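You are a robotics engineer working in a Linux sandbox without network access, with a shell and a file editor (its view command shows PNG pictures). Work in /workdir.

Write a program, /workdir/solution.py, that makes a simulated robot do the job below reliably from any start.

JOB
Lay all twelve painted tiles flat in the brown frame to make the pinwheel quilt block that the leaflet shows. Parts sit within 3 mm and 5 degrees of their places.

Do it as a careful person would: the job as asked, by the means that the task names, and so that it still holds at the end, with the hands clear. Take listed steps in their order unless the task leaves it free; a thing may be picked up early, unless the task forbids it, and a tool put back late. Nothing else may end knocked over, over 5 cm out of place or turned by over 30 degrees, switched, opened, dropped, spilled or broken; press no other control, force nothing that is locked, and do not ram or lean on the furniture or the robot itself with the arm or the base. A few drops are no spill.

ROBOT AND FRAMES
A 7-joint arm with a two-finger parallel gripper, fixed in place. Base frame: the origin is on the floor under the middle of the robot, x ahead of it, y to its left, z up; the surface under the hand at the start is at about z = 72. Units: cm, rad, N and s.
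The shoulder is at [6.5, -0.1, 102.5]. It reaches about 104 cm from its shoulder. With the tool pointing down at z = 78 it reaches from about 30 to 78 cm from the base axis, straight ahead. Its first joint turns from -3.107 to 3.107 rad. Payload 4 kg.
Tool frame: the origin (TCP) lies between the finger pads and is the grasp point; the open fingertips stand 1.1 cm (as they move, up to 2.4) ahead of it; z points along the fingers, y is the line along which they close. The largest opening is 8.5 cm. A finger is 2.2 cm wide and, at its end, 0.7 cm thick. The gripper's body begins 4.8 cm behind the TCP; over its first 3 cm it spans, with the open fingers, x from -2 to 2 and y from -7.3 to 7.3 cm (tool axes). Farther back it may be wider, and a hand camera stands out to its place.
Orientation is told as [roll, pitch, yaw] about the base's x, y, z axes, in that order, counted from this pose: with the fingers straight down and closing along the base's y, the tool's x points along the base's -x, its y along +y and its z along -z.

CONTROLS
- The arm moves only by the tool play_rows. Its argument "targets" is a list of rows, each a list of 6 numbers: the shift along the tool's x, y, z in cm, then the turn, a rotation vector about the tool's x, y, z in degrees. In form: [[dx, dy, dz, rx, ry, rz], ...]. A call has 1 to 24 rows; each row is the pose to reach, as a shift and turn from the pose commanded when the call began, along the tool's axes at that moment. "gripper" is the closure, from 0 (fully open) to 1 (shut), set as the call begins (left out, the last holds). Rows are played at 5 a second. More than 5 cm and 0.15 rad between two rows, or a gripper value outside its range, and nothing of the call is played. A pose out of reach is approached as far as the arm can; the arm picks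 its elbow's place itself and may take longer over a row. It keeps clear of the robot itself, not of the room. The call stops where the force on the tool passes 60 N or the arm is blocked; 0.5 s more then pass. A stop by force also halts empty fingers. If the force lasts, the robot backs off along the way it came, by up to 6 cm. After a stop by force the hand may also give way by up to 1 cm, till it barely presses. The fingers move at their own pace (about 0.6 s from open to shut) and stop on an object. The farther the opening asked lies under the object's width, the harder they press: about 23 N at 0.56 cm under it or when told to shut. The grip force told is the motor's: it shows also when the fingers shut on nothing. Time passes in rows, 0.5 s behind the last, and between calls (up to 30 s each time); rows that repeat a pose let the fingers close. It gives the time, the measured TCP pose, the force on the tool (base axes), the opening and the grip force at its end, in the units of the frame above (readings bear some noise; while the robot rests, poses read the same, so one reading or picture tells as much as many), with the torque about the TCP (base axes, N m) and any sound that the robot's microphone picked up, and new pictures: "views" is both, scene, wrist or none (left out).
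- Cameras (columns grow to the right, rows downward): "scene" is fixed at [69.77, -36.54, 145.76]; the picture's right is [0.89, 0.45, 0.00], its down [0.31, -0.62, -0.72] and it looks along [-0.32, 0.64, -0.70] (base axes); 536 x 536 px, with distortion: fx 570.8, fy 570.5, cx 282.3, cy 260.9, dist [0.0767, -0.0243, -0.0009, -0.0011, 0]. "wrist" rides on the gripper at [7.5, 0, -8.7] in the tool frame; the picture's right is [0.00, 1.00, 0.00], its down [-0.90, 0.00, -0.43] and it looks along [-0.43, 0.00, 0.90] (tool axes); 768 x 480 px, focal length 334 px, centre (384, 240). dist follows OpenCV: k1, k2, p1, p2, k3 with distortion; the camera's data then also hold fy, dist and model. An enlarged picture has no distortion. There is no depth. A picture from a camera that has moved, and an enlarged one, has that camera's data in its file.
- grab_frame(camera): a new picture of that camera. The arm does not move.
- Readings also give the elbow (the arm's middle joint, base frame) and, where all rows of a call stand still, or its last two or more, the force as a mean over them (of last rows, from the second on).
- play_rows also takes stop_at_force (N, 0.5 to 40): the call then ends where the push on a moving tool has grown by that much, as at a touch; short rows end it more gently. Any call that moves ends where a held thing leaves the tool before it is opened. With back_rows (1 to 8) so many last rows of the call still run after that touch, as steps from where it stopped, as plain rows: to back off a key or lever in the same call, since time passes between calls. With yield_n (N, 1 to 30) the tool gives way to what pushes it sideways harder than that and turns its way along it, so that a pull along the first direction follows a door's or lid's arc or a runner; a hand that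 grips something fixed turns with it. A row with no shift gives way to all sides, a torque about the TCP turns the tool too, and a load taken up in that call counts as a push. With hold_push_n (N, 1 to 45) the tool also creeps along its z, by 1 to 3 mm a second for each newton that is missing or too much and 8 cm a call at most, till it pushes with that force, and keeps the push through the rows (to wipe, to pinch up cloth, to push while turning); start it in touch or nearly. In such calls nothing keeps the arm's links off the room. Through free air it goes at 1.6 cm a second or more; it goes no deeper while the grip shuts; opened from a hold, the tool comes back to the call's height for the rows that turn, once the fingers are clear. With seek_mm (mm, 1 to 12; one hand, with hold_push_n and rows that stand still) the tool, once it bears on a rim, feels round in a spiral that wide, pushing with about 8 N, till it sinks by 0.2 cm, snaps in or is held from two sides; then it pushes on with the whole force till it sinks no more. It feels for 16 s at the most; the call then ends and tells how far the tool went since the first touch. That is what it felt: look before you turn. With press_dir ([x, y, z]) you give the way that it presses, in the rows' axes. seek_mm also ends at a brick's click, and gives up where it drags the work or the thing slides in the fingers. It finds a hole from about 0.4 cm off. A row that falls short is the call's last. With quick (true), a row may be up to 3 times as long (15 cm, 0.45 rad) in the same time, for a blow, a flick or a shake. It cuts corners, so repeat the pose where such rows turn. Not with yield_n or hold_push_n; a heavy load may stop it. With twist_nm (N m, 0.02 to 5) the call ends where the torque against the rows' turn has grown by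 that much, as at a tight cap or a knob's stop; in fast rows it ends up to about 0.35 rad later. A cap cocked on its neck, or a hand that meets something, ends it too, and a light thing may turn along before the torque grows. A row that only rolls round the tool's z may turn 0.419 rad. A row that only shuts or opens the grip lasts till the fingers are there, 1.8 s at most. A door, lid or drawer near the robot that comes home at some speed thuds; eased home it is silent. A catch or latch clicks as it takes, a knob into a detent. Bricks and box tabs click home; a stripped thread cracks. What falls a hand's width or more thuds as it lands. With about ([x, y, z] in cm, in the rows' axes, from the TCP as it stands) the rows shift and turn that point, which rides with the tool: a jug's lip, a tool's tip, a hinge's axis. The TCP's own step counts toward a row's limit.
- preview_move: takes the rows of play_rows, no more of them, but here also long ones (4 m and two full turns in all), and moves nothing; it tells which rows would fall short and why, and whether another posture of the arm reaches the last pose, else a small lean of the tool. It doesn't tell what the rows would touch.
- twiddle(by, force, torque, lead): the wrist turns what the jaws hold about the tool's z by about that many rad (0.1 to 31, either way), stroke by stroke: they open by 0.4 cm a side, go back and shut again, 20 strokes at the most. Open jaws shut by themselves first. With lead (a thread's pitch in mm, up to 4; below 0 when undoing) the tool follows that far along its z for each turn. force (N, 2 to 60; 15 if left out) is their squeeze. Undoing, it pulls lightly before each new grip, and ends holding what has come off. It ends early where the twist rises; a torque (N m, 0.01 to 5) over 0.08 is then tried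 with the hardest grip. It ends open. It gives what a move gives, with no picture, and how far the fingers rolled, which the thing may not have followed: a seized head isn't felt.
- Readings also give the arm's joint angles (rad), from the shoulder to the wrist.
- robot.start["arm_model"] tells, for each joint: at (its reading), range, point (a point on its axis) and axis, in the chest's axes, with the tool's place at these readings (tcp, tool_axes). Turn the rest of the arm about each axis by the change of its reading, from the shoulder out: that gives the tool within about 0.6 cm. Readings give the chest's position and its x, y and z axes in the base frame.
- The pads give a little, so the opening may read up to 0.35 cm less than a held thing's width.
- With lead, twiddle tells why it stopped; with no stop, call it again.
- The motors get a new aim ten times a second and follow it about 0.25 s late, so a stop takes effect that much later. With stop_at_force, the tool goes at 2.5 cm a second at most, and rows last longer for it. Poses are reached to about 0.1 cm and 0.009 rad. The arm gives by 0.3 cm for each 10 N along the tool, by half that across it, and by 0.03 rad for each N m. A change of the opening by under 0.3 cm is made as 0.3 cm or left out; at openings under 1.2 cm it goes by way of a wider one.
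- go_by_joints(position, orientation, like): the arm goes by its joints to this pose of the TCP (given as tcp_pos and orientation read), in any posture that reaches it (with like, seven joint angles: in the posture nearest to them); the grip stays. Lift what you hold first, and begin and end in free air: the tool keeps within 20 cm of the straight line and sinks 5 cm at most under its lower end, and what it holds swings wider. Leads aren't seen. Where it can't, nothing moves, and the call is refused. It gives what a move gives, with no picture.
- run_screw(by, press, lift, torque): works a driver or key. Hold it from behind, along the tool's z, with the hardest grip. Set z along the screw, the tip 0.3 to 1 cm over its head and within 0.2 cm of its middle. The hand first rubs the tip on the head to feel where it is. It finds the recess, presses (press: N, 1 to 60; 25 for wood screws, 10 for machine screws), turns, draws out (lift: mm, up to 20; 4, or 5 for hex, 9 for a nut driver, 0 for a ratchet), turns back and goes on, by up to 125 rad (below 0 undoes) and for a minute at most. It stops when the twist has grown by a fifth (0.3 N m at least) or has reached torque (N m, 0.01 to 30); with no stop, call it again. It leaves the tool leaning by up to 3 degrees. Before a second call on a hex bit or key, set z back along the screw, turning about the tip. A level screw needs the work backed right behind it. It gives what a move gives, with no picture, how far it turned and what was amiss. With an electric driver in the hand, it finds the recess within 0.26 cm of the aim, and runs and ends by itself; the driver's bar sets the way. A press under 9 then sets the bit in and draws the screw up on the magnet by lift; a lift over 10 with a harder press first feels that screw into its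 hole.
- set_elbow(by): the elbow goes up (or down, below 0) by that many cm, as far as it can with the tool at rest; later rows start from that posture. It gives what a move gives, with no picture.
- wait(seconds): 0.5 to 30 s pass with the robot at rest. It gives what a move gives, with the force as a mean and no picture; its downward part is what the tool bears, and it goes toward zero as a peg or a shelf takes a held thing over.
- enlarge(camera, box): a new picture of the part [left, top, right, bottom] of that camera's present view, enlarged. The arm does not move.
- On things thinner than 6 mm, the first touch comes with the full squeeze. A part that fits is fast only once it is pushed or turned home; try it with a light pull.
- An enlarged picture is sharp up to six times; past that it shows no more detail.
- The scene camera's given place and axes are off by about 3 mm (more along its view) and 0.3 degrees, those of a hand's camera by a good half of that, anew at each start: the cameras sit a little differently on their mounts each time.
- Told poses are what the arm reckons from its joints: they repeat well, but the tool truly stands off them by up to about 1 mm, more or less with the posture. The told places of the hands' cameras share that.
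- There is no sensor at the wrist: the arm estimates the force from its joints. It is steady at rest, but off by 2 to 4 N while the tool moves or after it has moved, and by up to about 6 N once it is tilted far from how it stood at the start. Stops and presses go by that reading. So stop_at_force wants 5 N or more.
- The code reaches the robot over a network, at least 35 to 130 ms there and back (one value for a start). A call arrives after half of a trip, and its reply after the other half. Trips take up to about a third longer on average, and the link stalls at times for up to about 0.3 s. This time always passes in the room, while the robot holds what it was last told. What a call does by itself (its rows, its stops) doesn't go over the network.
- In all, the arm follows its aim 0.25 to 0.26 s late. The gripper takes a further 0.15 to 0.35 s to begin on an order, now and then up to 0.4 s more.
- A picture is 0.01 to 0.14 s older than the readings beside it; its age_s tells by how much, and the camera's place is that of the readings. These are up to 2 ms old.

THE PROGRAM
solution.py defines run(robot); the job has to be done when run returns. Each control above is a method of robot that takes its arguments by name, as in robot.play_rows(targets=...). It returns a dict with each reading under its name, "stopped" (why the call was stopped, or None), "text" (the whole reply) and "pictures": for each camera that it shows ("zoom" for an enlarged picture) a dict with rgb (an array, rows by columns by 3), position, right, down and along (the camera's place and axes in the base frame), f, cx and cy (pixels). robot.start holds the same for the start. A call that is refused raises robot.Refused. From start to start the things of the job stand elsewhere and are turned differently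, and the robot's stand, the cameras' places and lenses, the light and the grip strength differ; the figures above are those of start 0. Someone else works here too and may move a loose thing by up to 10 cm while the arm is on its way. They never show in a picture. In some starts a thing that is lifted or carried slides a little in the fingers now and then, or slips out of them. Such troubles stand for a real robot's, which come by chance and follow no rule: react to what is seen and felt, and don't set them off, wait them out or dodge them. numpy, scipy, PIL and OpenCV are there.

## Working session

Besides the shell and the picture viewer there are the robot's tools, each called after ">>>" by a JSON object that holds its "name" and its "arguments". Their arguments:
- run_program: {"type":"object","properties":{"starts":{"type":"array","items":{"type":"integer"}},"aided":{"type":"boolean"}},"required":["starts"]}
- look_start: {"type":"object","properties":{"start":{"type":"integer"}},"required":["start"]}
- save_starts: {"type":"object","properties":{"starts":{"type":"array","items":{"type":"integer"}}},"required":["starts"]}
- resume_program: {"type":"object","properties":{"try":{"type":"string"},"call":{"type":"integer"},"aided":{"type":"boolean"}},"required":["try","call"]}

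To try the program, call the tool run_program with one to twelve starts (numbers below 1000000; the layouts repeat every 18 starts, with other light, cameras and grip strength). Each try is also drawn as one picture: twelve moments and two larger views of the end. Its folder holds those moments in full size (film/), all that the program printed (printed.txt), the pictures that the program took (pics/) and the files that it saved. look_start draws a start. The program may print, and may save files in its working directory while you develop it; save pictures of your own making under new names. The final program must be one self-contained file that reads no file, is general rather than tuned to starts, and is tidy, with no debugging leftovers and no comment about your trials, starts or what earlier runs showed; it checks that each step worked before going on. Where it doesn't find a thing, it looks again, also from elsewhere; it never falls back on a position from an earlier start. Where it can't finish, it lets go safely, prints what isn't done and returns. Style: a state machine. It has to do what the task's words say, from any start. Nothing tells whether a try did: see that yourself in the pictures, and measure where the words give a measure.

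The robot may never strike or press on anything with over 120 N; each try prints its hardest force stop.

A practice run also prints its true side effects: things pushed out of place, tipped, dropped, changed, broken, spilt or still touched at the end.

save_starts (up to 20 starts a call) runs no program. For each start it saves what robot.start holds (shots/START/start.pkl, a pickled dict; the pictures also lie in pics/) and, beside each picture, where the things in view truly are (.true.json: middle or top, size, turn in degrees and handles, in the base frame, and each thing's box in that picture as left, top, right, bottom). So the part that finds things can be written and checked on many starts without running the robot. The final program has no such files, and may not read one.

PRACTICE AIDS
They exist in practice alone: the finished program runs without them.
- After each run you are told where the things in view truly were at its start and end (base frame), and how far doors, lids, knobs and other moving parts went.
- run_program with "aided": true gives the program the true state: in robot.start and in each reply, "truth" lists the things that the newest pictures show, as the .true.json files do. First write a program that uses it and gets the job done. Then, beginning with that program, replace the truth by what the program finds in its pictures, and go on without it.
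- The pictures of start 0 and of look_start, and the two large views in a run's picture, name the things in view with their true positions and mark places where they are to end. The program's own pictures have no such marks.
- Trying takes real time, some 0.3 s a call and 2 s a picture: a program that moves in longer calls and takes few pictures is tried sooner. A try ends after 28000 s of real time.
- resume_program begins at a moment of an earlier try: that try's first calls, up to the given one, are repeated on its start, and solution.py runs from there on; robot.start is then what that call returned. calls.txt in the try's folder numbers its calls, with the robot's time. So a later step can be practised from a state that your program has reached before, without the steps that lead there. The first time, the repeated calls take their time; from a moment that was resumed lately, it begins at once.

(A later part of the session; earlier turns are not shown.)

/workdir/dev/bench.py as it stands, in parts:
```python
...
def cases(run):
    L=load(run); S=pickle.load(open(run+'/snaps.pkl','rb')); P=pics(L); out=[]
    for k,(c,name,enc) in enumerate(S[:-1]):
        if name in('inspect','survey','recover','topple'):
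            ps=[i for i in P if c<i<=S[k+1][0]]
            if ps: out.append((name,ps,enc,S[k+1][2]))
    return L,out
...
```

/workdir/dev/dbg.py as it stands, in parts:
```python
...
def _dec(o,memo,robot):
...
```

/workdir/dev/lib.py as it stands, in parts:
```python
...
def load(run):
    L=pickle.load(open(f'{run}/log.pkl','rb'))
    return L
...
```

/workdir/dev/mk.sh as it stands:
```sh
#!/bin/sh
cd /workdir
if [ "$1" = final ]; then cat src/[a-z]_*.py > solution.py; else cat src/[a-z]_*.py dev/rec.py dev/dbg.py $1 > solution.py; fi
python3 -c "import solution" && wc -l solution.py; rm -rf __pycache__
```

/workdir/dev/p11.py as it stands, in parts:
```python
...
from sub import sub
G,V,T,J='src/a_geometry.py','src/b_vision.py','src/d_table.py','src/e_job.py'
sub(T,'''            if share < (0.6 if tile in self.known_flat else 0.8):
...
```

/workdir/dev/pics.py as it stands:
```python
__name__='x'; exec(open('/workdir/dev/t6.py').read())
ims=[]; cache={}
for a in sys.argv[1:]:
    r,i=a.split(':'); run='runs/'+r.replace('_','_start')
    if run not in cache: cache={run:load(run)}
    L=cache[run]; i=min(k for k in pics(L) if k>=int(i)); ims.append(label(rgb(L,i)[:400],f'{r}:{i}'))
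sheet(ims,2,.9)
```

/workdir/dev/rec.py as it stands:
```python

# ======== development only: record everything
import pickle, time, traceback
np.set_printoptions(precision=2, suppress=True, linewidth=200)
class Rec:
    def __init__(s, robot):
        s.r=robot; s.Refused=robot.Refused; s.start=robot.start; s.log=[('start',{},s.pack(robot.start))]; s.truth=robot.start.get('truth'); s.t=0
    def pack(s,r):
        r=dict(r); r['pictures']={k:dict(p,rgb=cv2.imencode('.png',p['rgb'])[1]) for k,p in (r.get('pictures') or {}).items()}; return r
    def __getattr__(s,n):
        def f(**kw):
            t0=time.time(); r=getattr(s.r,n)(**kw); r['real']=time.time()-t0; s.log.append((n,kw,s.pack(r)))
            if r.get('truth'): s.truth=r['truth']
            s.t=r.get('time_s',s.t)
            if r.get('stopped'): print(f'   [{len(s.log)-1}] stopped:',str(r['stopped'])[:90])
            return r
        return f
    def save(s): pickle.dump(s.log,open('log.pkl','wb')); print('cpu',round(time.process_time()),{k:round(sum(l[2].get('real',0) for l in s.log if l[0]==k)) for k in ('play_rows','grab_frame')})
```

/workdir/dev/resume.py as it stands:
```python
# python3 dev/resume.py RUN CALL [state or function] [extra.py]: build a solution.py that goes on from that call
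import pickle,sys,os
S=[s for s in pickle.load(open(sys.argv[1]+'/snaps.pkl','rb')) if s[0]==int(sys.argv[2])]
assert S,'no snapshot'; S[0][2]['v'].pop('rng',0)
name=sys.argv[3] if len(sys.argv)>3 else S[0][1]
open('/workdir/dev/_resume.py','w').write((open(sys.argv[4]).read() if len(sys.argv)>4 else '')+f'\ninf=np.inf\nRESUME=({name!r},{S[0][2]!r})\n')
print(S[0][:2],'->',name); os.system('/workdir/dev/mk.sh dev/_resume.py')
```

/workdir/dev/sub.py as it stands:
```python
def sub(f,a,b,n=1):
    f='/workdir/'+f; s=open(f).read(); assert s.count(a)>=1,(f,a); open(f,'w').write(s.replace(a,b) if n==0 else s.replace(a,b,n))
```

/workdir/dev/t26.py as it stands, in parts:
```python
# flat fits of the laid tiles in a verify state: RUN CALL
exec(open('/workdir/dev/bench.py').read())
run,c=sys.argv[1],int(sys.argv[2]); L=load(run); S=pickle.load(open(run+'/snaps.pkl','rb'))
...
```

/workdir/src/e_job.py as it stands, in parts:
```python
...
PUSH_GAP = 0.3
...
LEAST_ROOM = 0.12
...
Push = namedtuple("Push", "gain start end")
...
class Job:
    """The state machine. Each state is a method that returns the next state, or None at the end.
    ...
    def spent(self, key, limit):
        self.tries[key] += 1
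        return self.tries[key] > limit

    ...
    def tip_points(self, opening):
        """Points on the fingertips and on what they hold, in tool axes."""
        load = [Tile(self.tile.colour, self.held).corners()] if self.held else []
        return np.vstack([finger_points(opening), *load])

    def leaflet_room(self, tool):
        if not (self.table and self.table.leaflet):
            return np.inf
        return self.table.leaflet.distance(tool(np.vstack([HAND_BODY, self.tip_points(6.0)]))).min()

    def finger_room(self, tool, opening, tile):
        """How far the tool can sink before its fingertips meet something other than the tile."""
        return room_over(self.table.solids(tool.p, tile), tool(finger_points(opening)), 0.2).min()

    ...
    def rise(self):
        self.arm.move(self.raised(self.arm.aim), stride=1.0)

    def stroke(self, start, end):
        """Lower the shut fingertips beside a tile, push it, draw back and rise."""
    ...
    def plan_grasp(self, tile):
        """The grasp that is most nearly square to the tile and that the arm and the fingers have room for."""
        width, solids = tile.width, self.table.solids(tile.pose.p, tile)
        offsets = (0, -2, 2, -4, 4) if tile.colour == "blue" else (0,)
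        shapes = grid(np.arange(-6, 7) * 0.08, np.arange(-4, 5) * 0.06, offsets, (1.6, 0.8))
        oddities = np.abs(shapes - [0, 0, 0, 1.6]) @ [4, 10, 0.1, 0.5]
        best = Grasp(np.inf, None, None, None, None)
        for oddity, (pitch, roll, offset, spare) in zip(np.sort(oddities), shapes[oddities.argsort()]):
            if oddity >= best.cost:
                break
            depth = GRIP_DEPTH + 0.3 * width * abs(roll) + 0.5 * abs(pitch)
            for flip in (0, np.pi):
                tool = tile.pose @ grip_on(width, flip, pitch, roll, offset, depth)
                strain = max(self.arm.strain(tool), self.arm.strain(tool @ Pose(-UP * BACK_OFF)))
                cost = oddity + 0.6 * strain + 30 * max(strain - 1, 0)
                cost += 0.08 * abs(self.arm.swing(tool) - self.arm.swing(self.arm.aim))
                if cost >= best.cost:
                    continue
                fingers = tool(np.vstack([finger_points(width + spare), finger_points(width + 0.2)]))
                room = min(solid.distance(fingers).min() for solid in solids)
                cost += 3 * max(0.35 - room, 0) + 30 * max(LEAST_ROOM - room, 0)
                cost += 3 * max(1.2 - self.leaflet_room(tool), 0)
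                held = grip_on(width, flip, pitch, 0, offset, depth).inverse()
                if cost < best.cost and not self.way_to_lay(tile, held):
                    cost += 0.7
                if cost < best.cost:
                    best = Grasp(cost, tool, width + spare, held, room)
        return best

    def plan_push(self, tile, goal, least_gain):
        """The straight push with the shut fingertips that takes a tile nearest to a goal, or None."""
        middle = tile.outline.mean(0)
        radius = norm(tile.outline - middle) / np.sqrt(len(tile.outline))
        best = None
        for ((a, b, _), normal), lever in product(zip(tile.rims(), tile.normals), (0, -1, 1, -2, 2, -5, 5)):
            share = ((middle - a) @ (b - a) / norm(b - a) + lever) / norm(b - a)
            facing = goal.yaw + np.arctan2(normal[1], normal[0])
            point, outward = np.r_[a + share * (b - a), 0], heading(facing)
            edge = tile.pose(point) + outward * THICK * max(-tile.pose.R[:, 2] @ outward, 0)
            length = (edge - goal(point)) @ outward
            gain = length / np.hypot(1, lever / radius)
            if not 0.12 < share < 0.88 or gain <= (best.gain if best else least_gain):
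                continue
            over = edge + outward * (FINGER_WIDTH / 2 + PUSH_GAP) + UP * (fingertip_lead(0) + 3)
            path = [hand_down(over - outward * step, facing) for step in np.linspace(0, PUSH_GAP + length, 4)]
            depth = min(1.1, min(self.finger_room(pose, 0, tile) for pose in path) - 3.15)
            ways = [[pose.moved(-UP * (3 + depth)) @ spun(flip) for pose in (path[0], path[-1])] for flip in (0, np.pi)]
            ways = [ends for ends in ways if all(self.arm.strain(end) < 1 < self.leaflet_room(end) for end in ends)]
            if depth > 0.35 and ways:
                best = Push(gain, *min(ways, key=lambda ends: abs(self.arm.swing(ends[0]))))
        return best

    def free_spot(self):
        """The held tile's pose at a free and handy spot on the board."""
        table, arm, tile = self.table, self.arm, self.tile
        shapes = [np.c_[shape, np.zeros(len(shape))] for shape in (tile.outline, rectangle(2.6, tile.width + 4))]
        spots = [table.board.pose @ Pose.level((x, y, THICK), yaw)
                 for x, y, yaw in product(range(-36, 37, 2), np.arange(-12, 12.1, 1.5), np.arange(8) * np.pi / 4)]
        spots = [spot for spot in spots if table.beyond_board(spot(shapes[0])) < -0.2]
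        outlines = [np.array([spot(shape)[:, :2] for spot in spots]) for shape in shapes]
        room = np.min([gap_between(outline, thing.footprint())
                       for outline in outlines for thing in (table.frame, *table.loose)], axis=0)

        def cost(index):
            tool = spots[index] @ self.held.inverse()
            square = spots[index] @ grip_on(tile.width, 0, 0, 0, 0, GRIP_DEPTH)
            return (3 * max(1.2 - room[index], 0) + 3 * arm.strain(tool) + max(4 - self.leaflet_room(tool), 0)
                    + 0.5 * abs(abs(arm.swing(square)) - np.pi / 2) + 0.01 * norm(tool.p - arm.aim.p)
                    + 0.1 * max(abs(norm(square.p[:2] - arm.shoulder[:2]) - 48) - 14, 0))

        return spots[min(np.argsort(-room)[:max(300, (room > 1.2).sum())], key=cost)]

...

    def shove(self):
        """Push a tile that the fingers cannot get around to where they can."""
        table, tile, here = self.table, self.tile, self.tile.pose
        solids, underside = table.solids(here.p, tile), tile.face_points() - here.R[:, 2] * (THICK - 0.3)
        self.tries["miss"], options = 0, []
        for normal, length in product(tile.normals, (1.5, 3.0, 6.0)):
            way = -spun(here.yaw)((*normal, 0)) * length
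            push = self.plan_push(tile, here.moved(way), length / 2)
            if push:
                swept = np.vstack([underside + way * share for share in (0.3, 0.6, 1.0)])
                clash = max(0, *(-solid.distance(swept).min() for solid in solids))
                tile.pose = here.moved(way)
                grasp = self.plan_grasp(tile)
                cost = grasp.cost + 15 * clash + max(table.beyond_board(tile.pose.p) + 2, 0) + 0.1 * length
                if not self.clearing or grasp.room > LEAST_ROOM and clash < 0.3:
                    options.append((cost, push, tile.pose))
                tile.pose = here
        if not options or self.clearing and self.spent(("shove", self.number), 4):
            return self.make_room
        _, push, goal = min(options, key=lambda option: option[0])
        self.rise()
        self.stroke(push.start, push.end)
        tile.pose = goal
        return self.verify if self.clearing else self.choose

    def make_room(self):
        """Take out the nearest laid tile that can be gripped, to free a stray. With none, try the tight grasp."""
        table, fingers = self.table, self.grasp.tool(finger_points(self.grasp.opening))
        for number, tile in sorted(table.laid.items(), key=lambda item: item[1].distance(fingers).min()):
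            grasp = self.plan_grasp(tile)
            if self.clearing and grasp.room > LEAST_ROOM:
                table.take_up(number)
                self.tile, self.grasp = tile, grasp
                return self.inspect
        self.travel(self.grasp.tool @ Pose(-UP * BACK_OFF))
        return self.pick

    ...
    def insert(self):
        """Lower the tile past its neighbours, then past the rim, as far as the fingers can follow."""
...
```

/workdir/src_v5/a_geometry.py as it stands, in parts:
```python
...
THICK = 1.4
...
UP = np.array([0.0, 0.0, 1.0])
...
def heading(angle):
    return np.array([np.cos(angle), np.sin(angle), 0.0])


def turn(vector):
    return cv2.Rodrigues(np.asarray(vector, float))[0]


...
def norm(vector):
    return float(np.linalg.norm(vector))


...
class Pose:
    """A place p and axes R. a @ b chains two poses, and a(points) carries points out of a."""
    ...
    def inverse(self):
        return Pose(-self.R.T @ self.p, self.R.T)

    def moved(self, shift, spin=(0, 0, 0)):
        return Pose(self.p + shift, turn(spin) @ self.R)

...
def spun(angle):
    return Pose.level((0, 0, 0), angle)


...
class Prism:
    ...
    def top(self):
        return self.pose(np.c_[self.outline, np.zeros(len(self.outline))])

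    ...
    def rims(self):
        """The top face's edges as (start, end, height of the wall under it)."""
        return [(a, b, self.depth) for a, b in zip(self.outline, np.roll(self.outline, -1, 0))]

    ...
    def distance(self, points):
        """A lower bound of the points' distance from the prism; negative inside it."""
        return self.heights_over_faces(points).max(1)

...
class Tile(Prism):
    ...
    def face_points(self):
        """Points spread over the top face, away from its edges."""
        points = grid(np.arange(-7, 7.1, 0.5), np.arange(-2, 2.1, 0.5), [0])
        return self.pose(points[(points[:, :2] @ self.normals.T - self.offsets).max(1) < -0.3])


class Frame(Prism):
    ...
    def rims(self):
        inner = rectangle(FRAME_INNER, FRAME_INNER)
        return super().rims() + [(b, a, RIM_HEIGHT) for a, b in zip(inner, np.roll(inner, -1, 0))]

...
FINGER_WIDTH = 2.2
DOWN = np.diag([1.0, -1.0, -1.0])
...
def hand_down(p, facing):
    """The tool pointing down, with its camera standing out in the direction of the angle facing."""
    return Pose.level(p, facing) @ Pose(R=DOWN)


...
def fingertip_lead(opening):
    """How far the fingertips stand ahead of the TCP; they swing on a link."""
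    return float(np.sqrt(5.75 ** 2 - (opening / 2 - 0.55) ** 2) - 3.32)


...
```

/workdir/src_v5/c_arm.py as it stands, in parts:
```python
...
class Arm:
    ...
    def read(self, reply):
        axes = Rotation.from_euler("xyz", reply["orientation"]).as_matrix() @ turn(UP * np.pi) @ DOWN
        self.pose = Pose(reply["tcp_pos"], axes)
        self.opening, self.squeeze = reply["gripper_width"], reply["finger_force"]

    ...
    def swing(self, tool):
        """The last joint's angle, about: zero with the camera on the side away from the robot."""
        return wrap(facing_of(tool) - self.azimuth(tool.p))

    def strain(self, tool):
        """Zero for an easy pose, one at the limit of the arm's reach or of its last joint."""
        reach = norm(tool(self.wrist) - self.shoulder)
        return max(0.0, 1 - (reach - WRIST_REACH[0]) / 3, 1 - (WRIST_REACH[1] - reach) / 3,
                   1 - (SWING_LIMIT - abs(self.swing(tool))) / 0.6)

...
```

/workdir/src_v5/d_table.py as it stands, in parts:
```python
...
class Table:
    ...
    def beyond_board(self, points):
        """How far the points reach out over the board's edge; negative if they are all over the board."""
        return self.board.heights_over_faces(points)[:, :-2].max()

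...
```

View /workdir/dev/v.png

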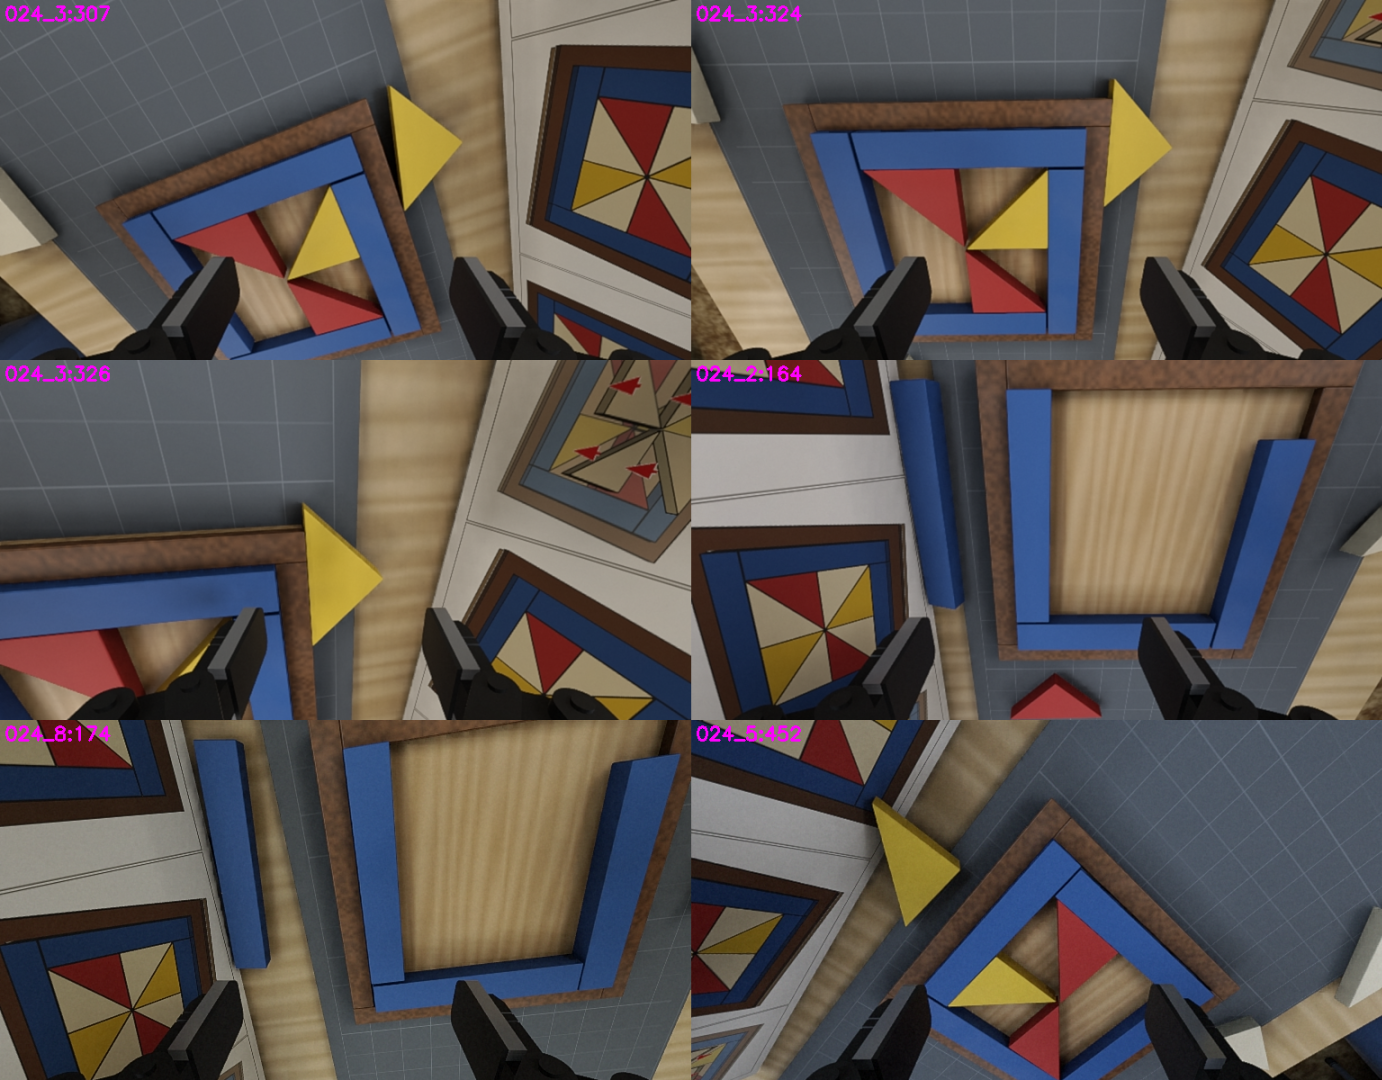

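```bash
cd /workdir && cat > dev/p12.py <<'E'
import sys; sys.path.insert(0,'/workdir/dev')
from sub import sub
G,V,T,J='src/a_geometry.py','src/b_vision.py','src/d_table.py','src/e_job.py'
s=open(J).read()
a=s.index('    def plan_push('); b=s.index('    def free_spot(')
s=s[:a]+'''    def push_ends(self, tile, edge, facing, length):
        """The tool's poses before and after a push on a point of a tile's upper edge; None if there is no room.

        facing is the direction that the fingers come from. Near the leaflet the hand leans away from it.
        """
        arm, outward = self.arm, heading(facing)
        start = edge + outward * (THICK * max(-tile.pose.R[:, 2] @ outward, 0) + FINGER_WIDTH / 2 + PUSH_GAP)
        tips = np.linspace(start, start - outward * (PUSH_GAP + length), 4 + int(length)) + UP * 3
        facings = sorted((facing, facing + np.pi), key=lambda angle: abs(arm.swing(hand_down(edge, angle))))
        for lean, angle in product((0, 0.35), facings):
            hand = Pose(R=turn(heading(self.up - np.pi / 2) * lean)) @ hand_down(UP * fingertip_lead(0), angle)
            depth = min(1.1, min(self.finger_room(hand.moved(tip), 0, tile) for tip in tips) - 3.15)
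            ends = [hand.moved(tip - UP * (3 + depth)) for tip in tips[[0, -1]]]
            if depth > 0.35 and all(arm.strain(end) < 1 and self.leaflet_room(end, 0) > 0.5 for end in ends):
                return ends
        return None

    def plan_push(self, tile, goal, least_gain):
        """The push square to one of a tile's sides that takes it nearest to a goal, or None."""
        middle = tile.outline.mean(0)
        radius = norm(tile.outline - middle) / np.sqrt(len(tile.outline))
        best = None
        for ((a, b, _), normal), lever in product(zip(tile.rims(), tile.normals), (0, -1, 1, -2, 2, -5, 5)):
            share = ((middle - a) @ (b - a) / norm(b - a) + lever) / norm(b - a)
            point, facing = np.r_[a + share * (b - a), 0], goal.yaw + np.arctan2(normal[1], normal[0])
            outward = heading(facing)
            length = (tile.pose(point) - goal(point)) @ outward + THICK * max(-tile.pose.R[:, 2] @ outward, 0)
            gain = length / np.hypot(1, lever / radius)
            if 0.12 < share < 0.88 and gain > (best.gain if best else least_gain):
                ends = self.push_ends(tile, tile.pose(point), facing, length)
                best = Push(gain, *ends) if ends else best
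        return best

    def plan_shove(self, tile, facing, length):
        """The ends of a push from any direction through about the middle of a tile, or None."""
        rim = np.linspace(tile.top(), np.roll(tile.top(), 1, 0), 30).reshape(-1, 3)
        near, aside, _ = ((rim - tile.middle()) @ spun(facing).R).T
        for lever in (0, -1, 1):
            first = np.where(np.abs(aside - lever) < 0.9, near, -np.inf).argmax()
            edge = rim[first] + heading(facing + np.pi / 2) * (lever - aside[first])
            ends = self.push_ends(tile, edge, facing, length)
            if ends:
                break
        return ends

'''+s[b:]
a=s.index('    def shove('); b=s.index('    def make_room(')
s=s[:a]+'''    def shove(self):
        """Push a tile that the fingers cannot get around to where they can: square to a side, or along the frame."""
        table, tile, here = self.table, self.tile, self.tile.pose
        underside = tile.face_points() - here.R[:, 2] * (THICK - 0.3)
        facings = np.r_[here.yaw + np.arctan2(*tile.normals.T[::-1]), self.up + np.arange(4) * np.pi / 2]
        self.tries["miss"], options = 0, []
        for facing, length in product(facings, (1.5, 3, 6, 12, 20)):
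            goal = here.moved(-heading(facing) * length)
            swept = np.linspace(underside, underside + goal.p - here.p, 9)[1:].reshape(-1, 3)
            solids = {*table.solids(here.p, tile), *table.solids(goal.p, tile), table.leaflet}
            clash = max(0, *(-solid.distance(swept).min() for solid in solids))
            ends = clash < 0.45 and self.plan_shove(tile, facing, length)
            if ends:
                tile.pose = goal
                grasp, tile.pose = self.plan_grasp(tile), here
                cost = grasp.cost + 15 * clash + max(table.beyond_board(goal.p) + 2, 0) + 0.15 * length
                if not self.clearing or grasp.room > LEAST_ROOM and clash < 0.3:
                    options.append((cost, ends, goal))
        if not options or self.clearing and self.spent(("shove", self.number), 4):
            return self.make_room
        _, ends, goal = min(options, key=lambda option: option[0])
        self.rise()
        self.stroke(*ends)
        tile.pose = goal
        return self.verify if table.frame.distance(here.p)[0] < 8 else self.choose

'''+s[b:]
open(J,'w').write(s)
sub(J,'''    def leaflet_room(self, tool):''','''    def leaflet_room(self, tool, opening=6.0):''')
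sub(J,"self.tip_points(6.0)]","self.tip_points(opening)]")
sub(J,'''                room = min(solid.distance(fingers).min() for solid in solids)
                cost += 3 * max(0.35 - room, 0) + 30 * max(LEAST_ROOM - room, 0)
                cost += 3 * max(1.2 - self.leaflet_room(tool), 0)
''','''                behind = self.leaflet_room(tool, width + spare)
                room = min(behind + 0.3, *(solid.distance(fingers).min() for solid in solids))
                cost += 3 * max(0.35 - room, 0) + 30 * max(LEAST_ROOM - room, 0) + 3 * max(1.2 - behind, 0)
''')
E
python3 dev/p12.py && cat > dev/t27.py <<'E'
# what shove would do now at these inspect results: RUN:CALL ...
exec(open('/workdir/dev/bench.py').read())
for a in sys.argv[1:]:
    r,c=a.split(':'); run='runs/'+r.replace('_','_start'); S=pickle.load(open(run+'/snaps.pkl','rb'))
    s=[s for s in S if s[0]>=int(c)-1 and s[1] in('shove','pick')][0]; s[2]['v'].pop('rng',0); j=_dec(s[2],{},None); t=j.tile; here=t.pose; t0=time.time()
    g=j.plan_grasp(t); j.rise=lambda:0; E=[]; j.stroke=lambda *e:E.extend(e); nx=j.shove(); F=j.table.frame.pose.inverse()
    g2=j.plan_grasp(t)
    print(a,s[:2],t.colour,'at',F(here.p).round(1),'cost %.1f room %.2f'%(g.cost,g.room),'->',nx.__name__,F(t.pose.p).round(1),'cost %.1f room %.2f'%(g2.cost,g2.room),E and (round(Pose(R=E[0].R@DOWN).tilt,2),round(E[0].p[2]-2.4-here.p[2],2)),'%.1fs'%(time.time()-t0))
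E
python3 dev/t27.py 024_3:310 024_3:363 024_3:273 024_2:167 024_8:161 024_5:455 024_5:288 024_8:357 021_11:410 021_1:215
```

```text
024_3:310 (309, 'shove') yellow at [-5.7 12.8 -0. ] cost 14.3 room -0.26 -> verify [-11.7  12.8  -0. ] cost 0.0 room 0.93 (0.0, np.float64(-1.1)) 5.5s
024_3:363 (362, 'shove') yellow at [-7.1 12.  -0.1] cost 20.9 room -0.44 -> verify [-13.1  12.   -0.1] cost 0.0 room 0.90 (0.0, np.float64(-1.1)) 6.8s
024_3:273 (272, 'shove') yellow at [-5.7 12.8  0.2] cost 40.2 room -0.49 -> verify [-17.7  12.8   0.2] cost 5.7 room 0.31 (0.0, np.float64(-0.12)) 2.3s
024_2:167 (166, 'pick') blue at [ 1.8 14.  -0.4] cost 52.4 room -1.12 -> verify [21.8 13.7 -0.4] cost 2.6 room 0.61 (0.35, np.float64(-0.86)) 19.8s
024_8:161 (160, 'pick') blue at [ 2.9 16.2 -0.7] cost 6.2 room 0.19 -> verify [-17.1  16.2  -0.7] cost 1.3 room 0.44 (0.35, np.float64(-1.11)) 14.6s
024_5:455 (454, 'shove') yellow at [ 1.7 13.   0.3] cost 8.7 room -0.09 -> verify [13.7 13.   0.3] cost 0.1 room 0.33 (0.35, np.float64(-1.36)) 4.2s
024_5:288 (287, 'shove') red at [-14.2  -3.8  -0.1] cost 4.2 room 0.01 -> verify [-15.7  -3.7  -0.1] cost 0.0 room 0.88 (0.0, np.float64(-1.09)) 8.0s
024_8:357 (356, 'shove') red at [-30.8  14.7  -0.4] cost 10.3 room -0.05 -> choose [-30.8   8.7  -0.4] cost 1.5 room 0.35 (0.35, np.float64(-0.76)) 2.3s
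021_11:410 (409, 'shove') yellow at [-1.8 -3.8  1.7] cost 1.7 room 0.12 -> verify [-1.8 -2.3  1.7] cost 0.9 room 0.29 (0.0, np.float64(-0.85)) 0.9s
021_1:215 (214, 'shove') red at [-4.3  2.5  0.7] cost 17.0 room -0.27 -> make_room [-4.3  2.5  0.7] cost 17.0 room -0.27 [] 7.5s
```

```bash
cd /workdir && cat > dev/t28.py <<'E'
exec(open('/workdir/dev/bench.py').read())
R=[]
for run in sorted(glob.glob('runs/01[89]_*')+glob.glob('runs/02[14]_*')):
    S=pickle.load(open(run+'/snaps.pkl','rb'))
    for k,s in enumerate(S[:-1]):
        if s[1]=='pick':
            s[2]['v'].pop('rng',0); j=_dec(s[2],{},None); b=j.leaflet_room(j.grasp.tool,j.grasp.opening)
            if b<1.0 or S[k+1][1]=='choose': R.append(f"{run[5:].replace('start','')}:{s[0]} {j.tile.colour[0]} {b:.2f} r{j.grasp.room:.2f} {'ok' if S[k+1][1]!='choose' else 'MISS'}")
print(' | '.join(R))
E
python3 dev/t28.py; grep -E '^\[(353|357|358|363|368|373|378|398|393)\]' runs/024_start8/trace.txt | cut -c1-150; python3 dev/pics.py 024_8:354 024_8:356
```

```text
018_11:32 b 16.56 r0.84 MISS | 019_16:668 c 11.44 r-0.44 MISS | 019_16:683 c 8.24 r-0.34 MISS | 019_16:691 c 8.55 r-0.44 MISS | 021_13:364 y -0.93 r0.22 ok | 024_2:166 b -1.46 r0.37 MISS | 024_2:173 b -2.05 r0.46 MISS | 024_2:181 b -2.08 r0.55 MISS | 024_2:188 b -1.79 r0.47 MISS | 024_2:196 b -2.08 r0.52 MISS | 024_2:203 b -2.09 r0.54 MISS | 024_2:211 b -2.12 r0.51 MISS | 024_2:218 b -1.80 r0.46 MISS | 024_2:226 b -2.12 r0.55 MISS | 024_2:233 b -2.13 r0.54 ok | 024_5:32 b 12.87 r0.83 MISS | 024_5:455 y 1.53 r-0.09 MISS | 024_5:463 y 1.47 r-0.14 MISS | 024_5:471 y 1.54 r-0.11 MISS | 024_8:160 b -0.49 r0.35 MISS | 024_8:169 b -0.50 r0.48 MISS | 024_8:177 b -0.58 r0.38 MISS | 024_8:184 b -0.57 r0.39 MISS | 024_8:192 b -0.57 r0.38 MISS | 024_8:201 b -0.49 r0.35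 MISS | 024_8:209 b -0.55 r0.42 MISS | 024_8:216 b -0.55 r0.42 MISS | 024_8:224 b -0.55 r0.39 MISS | 024_8:231 b -0.58 r0.38 MISS | 024_8:239 b -0.53 r0.43 MISS | 024_8:246 b -0.53 r0.44 MISS | 024_8:254 b -0.53 r0.35 MISS | 024_8:263 b -0.56 r0.37 MISS | 024_8:271 b -0.55 r0.43 ok | 024_8:357 r 7.81 r-0.05 MISS | 024_8:367 r 7.27 r-0.24 MISS | 024_8:377 r 7.10 r-0.18 MISS | 024_8:387 r 7.05 r-0.20 MISS
[353] choose>inspect slot 5 red (35.2 69.6 73.6) cost 12.25
[353] inspect>shove room -0.05 cost 10.29
[357] shove>make_room 
[357] make_room>pick 
[358] pick>choose w 5.85 f 0.1
[363] choose>inspect slot 5 red (35.3 69.6 73.7) cost 10.29
[363] inspect>shove room -0.24 cost 15.66
[368] pick>choose w 5.85 f 0.0
[373] choose>inspect slot 5 red (35.5 70.0 73.5) cost 15.66
[373] inspect>shove room -0.18 cost 13.38
[378] pick>choose w 5.78 f 0.1
[393] choose>inspect slot 5 red (35.8 70.9 73.5) cost 14.04
[393] inspect>shove room -0.03 cost 8.33
[398] pick>carry w 4.26 f 24.3
```

View /workdir/dev/v.png

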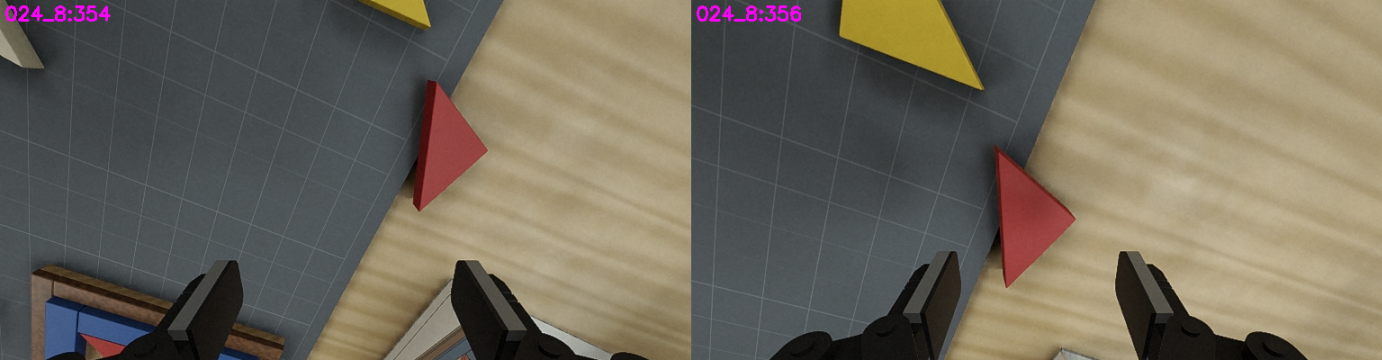

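```bash
cd /workdir && sed -i 's/room = min(behind + 0.3, /room = min(behind, /' src/e_job.py && cat > dev/x_stop.py <<'E'
_carry=Job.carry
def carry(j):
    print('[0] picked',j.tile.colour); return None
Job.carry=carry
E
python3 dev/resume.py runs/024_start8 154 choose dev/x_stop.py 2>&1 | cut -c1-200
```

```text
1780 solution.py
(154, 'judge') -> choose
```

>>> {"name": "resume_program", "arguments": {"try": "024_start8", "call": 154, "aided": true}}

```text
start 8: the program ran to its end; ended at 259 s after 8 calls; force stops 0; side effects: quilt strip is still touched; picture: runs/025_start8/film.png
truly, at the start (base frame, cm): border strip middle [16.7, 56.6, 73.3], turned -135.0 degrees; red triangle tile middle [34.4, 67.5, 73.3], turned -156.0 degrees; cream triangle tile middle [51.7, 17.2, 73.3], turned -8.0 degrees; border strip middle [69.8, 10.8, 73.3], turned 43.0 degrees; yellow triangle tile middle [70.6, 25.4, 73.3], turned 65.0 degrees; cream triangle tile middle [17.5, 48.5, 73.3], turned 36.0 degrees; border strip middle [72.2, 4.9, 73.3], turned -119.0 degrees; red triangle tile middle [82.2, 13.0, 73.3], turned -68.0 degrees; cream triangle tile middle [32.8, 26.5, 73.2], turned 117.0 degrees; border strip middle [9.4, 64.2, 73.2], turned -23.0 degrees; yellow triangle tile middle [23.9, 69.3, 73.3], turned 49.0 degrees; cream triangle tile middle [58.6, 26.0, 73.3], turned -120.0 degrees; quilt project board middle [45.3, 36.1, 72.3], turned -45.0 degrees; block frame middle [46.7, 37.5, 73.3], turned -45.0 degrees
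truly, at the end (base frame, cm): border strip middle [60.0, 46.9, 77.6], turned 128.0 degrees; red triangle tile middle [34.4, 67.5, 73.3], turned -156.0 degrees; cream triangle tile middle [51.7, 17.2, 73.3], turned -8.0 degrees; border strip middle [40.7, 33.3, 74.1], turned -45.0 degrees; yellow triangle tile middle [70.6, 25.4, 73.3], turned 65.0 degrees; cream triangle tile middle [17.5, 48.5, 73.3], turned 36.0 degrees; border strip middle [52.7, 41.7, 74.1], turned -45.0 degrees; red triangle tile middle [82.2, 13.0, 73.3], turned -68.0 degrees; cream triangle tile middle [32.8, 26.5, 73.2], turned 117.0 degrees; border strip middle [42.4, 43.5, 74.1], turned 45.0 degrees; yellow triangle tile middle [23.9, 69.3, 73.3], turned 49.0 degrees; cream triangle tile middle [58.6, 26.0, 73.3], turned -120.0 degrees; quilt block leaflet middle [66.3, 56.9, 85.3], turned -50.0 degrees; block frame middle [46.7, 37.5, 73.3], turned -45.0 degrees; quilt project board middle [45.3, 36.1, 72.3], turned -45.0 degrees
cpu 3 {'play_rows': 18, 'grab_frame': 3}
```

```bash
cd /workdir && d=$(ls -d runs/* | tail -1) && cut -c1-150 $d/trace.txt | head -30; python3 dev/resume.py runs/024_start2 162 choose dev/x_stop.py 2>&1 | cut -c1-200
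```

```text
[1] choose>inspect slot 3 blue (60.1 46.9 73.4) cost 6.74
[1] inspect>pick q0.99 err(-0.02 0.02 -0.06) dyaw 0.4 tilt 0/180 cost 8.22 rp(-14 0) swing -1.6
[5] pick>carry w 2.39 f 24.1
[0] picked blue
1780 solution.py
(162, 'choose') -> choose
```

>>> {"name": "resume_program", "arguments": {"try": "024_start2", "call": 162, "aided": true}}

```text
start 2: the program ran to its end; ended at 344 s after 26 calls; force stops 0; side effects: quilt strip is still touched; picture: runs/026_start2/film.png
truly, at the start (base frame, cm): border strip middle [12.2, 59.9, 73.3], turned 46.0 degrees; red triangle tile middle [31.5, 53.1, 73.3], turned 91.0 degrees; cream triangle tile middle [48.8, 25.1, 73.3], turned 127.0 degrees; border strip middle [67.2, 13.9, 73.3], turned 56.0 degrees; yellow triangle tile middle [62.1, 23.3, 73.3], turned 50.0 degrees; cream triangle tile middle [8.9, 46.0, 73.6], turned 17.0 degrees; border strip middle [65.1, 0.1, 73.2], turned 72.0 degrees; red triangle tile middle [56.0, 30.4, 73.3], turned 150.0 degrees; cream triangle tile middle [29.7, 24.3, 73.4], turned -35.0 degrees; border strip middle [6.3, 67.9, 73.2], turned 137.0 degrees; yellow triangle tile middle [15.0, 53.2, 73.3], turned 130.0 degrees; cream triangle tile middle [44.8, 6.4, 73.0], turned 161.0 degrees; block frame middle [39.6, 37.5, 73.3], turned -45.0 degrees; quilt project board middle [38.2, 36.1, 72.3], turned -45.0 degrees
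truly, at the end (base frame, cm): border strip middle [33.6, 33.2, 74.1], turned 135.0 degrees; red triangle tile middle [31.5, 53.1, 73.3], turned 91.0 degrees; cream triangle tile middle [48.8, 25.1, 73.3], turned 127.0 degrees; border strip middle [64.5, 31.4, 77.4], turned 134.0 degrees; yellow triangle tile middle [62.1, 23.3, 73.3], turned 50.0 degrees; cream triangle tile middle [8.9, 46.0, 73.6], turned 16.0 degrees; border strip middle [45.6, 41.7, 74.1], turned 135.0 degrees; red triangle tile middle [56.0, 30.4, 73.3], turned 150.0 degrees; cream triangle tile middle [29.6, 24.3, 73.4], turned -35.0 degrees; border strip middle [35.3, 43.5, 74.1], turned 45.0 degrees; yellow triangle tile middle [15.0, 53.2, 73.3], turned 130.0 degrees; cream triangle tile middle [44.8, 6.4, 72.9], turned 161.0 degrees; quilt block leaflet middle [56.5, 55.5, 85.3], turned -47.0 degrees; block frame middle [39.6, 37.5, 73.3], turned -45.0 degrees; quilt project board middle [38.2, 36.1, 72.3], turned -45.0 degrees
cpu 29 {'play_rows': 88, 'grab_frame': 7}
```

```bash
cd /workdir && d=$(ls -d runs/* | tail -1) && cut -c1-150 $d/trace.txt | head -30; python3 dev/resume.py runs/024_start3 305 choose dev/x_stop.py 2>&1 | cut -c1-200
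```

```text
[1] choose>inspect slot 3 blue (50.6 46.0 73.6) cost 59.42
[1] inspect>shove room -1.43 cost 62.48
[5] shove>verify 
[12] verify>judge q(0.98 0.98 1.00 1.00 1.00 0.52 0.55) laid [0, 1, 2] strays []
[16] choose>inspect slot 3 blue (64.7 31.8 73.7) cost 2.60
[16] inspect>pick q0.93 err(0.07 0.24 -0.13) dyaw 0.1 tilt 24/25 cost 4.84 rp(-14 9) swing -1.2
[23] pick>carry w 2.43 f 38.1
[0] picked blue
1780 solution.py
(305, 'judge') -> choose
```

>>> {"name": "resume_program", "arguments": {"try": "024_start3", "call": 305, "aided": true}}

```text
start 3: the program ran to its end; ended at 477 s after 22 calls; force stops 0; side effects: quilt yellow is still touched; picture: runs/027_start3/film.png
truly, at the start (base frame, cm): border strip middle [22.8, 56.4, 73.3], turned 46.0 degrees; red triangle tile middle [43.4, 50.1, 73.3], turned -35.0 degrees; cream triangle tile middle [55.6, 15.4, 73.3], turned 155.0 degrees; border strip middle [73.3, 7.3, 73.3], turned 43.0 degrees; yellow triangle tile middle [72.7, 19.8, 73.3], turned 50.0 degrees; cream triangle tile middle [25.4, 48.5, 73.3], turned -98.0 degrees; border strip middle [81.6, 3.3, 73.3], turned -179.0 degrees; red triangle tile middle [81.6, 23.8, 72.8], turned 12.0 degrees; cream triangle tile middle [28.7, 29.4, 73.1], turned 132.0 degrees; border strip middle [20.8, 67.3, 73.3], turned -89.0 degrees; yellow triangle tile middle [38.1, 59.6, 73.3], turned -75.0 degrees; cream triangle tile middle [64.7, 8.4, 73.3], turned -105.0 degrees; quilt project board middle [48.8, 32.5, 72.3], turned -45.0 degrees; block frame middle [50.2, 34.0, 73.3], turned -45.0 degrees
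truly, at the end (base frame, cm): border strip middle [56.1, 38.2, 74.1], turned -45.0 degrees; red triangle tile middle [45.8, 34.1, 74.1], turned -134.0 degrees; cream triangle tile middle [55.6, 15.4, 73.3], turned 155.0 degrees; border strip middle [44.1, 29.6, 74.1], turned -45.0 degrees; yellow triangle tile middle [50.2, 38.2, 74.1], turned 135.0 degrees; cream triangle tile middle [25.4, 48.5, 73.3], turned -98.0 degrees; border strip middle [54.4, 27.9, 74.1], turned -134.0 degrees; red triangle tile middle [54.3, 33.9, 74.1], turned 45.0 degrees; cream triangle tile middle [28.7, 29.4, 73.1], turned 132.0 degrees; border strip middle [45.8, 39.9, 74.1], turned -135.0 degrees; yellow triangle tile middle [49.0, 49.2, 77.5], turned -179.0 degrees; cream triangle tile middle [64.7, 8.4, 73.3], turned -105.0 degrees; block frame middle [50.1, 33.9, 73.3], turned -45.0 degrees; quilt block leaflet middle [70.1, 52.7, 85.3], turned -50.0 degrees; quilt project board middle [48.8, 32.5, 72.3], turned -45.0 degrees
cpu 10 {'play_rows': 49, 'grab_frame': 5}
```

```bash
cd /workdir && d=$(ls -d runs/* | tail -1) && cut -c1-150 $d/trace.txt | head -30
```

```text
[1] choose>inspect slot 7 yellow (56.6 47.8 74.2) cost 50.19
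[1] inspect>shove room -0.26 cost 14.19
[5] shove>verify 
[11] verify>judge q(1.00 1.00 0.88 0.93 0.99 1.00 0.99 0.98 0.97 0.43 0.78 0.43 0.63) laid [0, 1, 2, 3, 4, 5, 6] strays []
[15] choose>inspect slot 7 yellow (51.0 51.4 74.0) cost 0.03
[15] inspect>pick q1.00 err(-0.02 0.04 0.01) dyaw 0.6 tilt 0/0 cost 0.35 rp(0 0) swing -1.6
[19] pick>carry w 4.18 f 18.8
[0] picked yellow
```

```bash
cd /workdir && cp -r src src_v6 && ls && ls src dev && wc -l src/* && cat dev/mk.sh
```

```text
dev
pics
runs
shots
solution.py
src
src_v0
src_v1
src_v2
src_v3
src_v4
src_v5
src_v6
start0
dev:
_resume.py
aided.py
base.py
bench.py
bview.py
cal15.pkl
calls.py
col.py
dbg.py
e1.py
kin.py
lib.py
m1.py
mk.sh
mksnap.py
mont.py
p1.py
p10.py
p11.py
p12.py
p2.py
p3.py
p4.py
p5.py
p6.py
p7.py
p8.py
p9.py
pics.py
rec.py
replay.py
resume.py
show.py
snap.py
st.py
sub.py
sum.py
t1.py
t10.py
t11.py
t12.py
t2.py
t20.py
t21.py
t22.py
t23.py
t24.py
t25.py
t26.py
t27.py
t28.py
t3.py
t4.py
t5.py
t6.py
t7.py
t8.py
t9.py
v.png
x1.py
x_chaos.py
x_stop.py
x_top.py

src:
a_geometry.py
b_vision.py
c_arm.py
d_table.py
e_job.py
  298 src/a_geometry.py
  393 src/b_vision.py
  112 src/c_arm.py
  185 src/d_table.py
  659 src/e_job.py
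 1647 total
#!/bin/sh
cd /workdir
if [ "$1" = final ]; then cat src/[a-z]_*.py > solution.py; else cat src/[a-z]_*.py dev/rec.py dev/dbg.py $1 > solution.py; fi
python3 -c "import solution" && wc -l solution.py; rm -rf __pycache__
```

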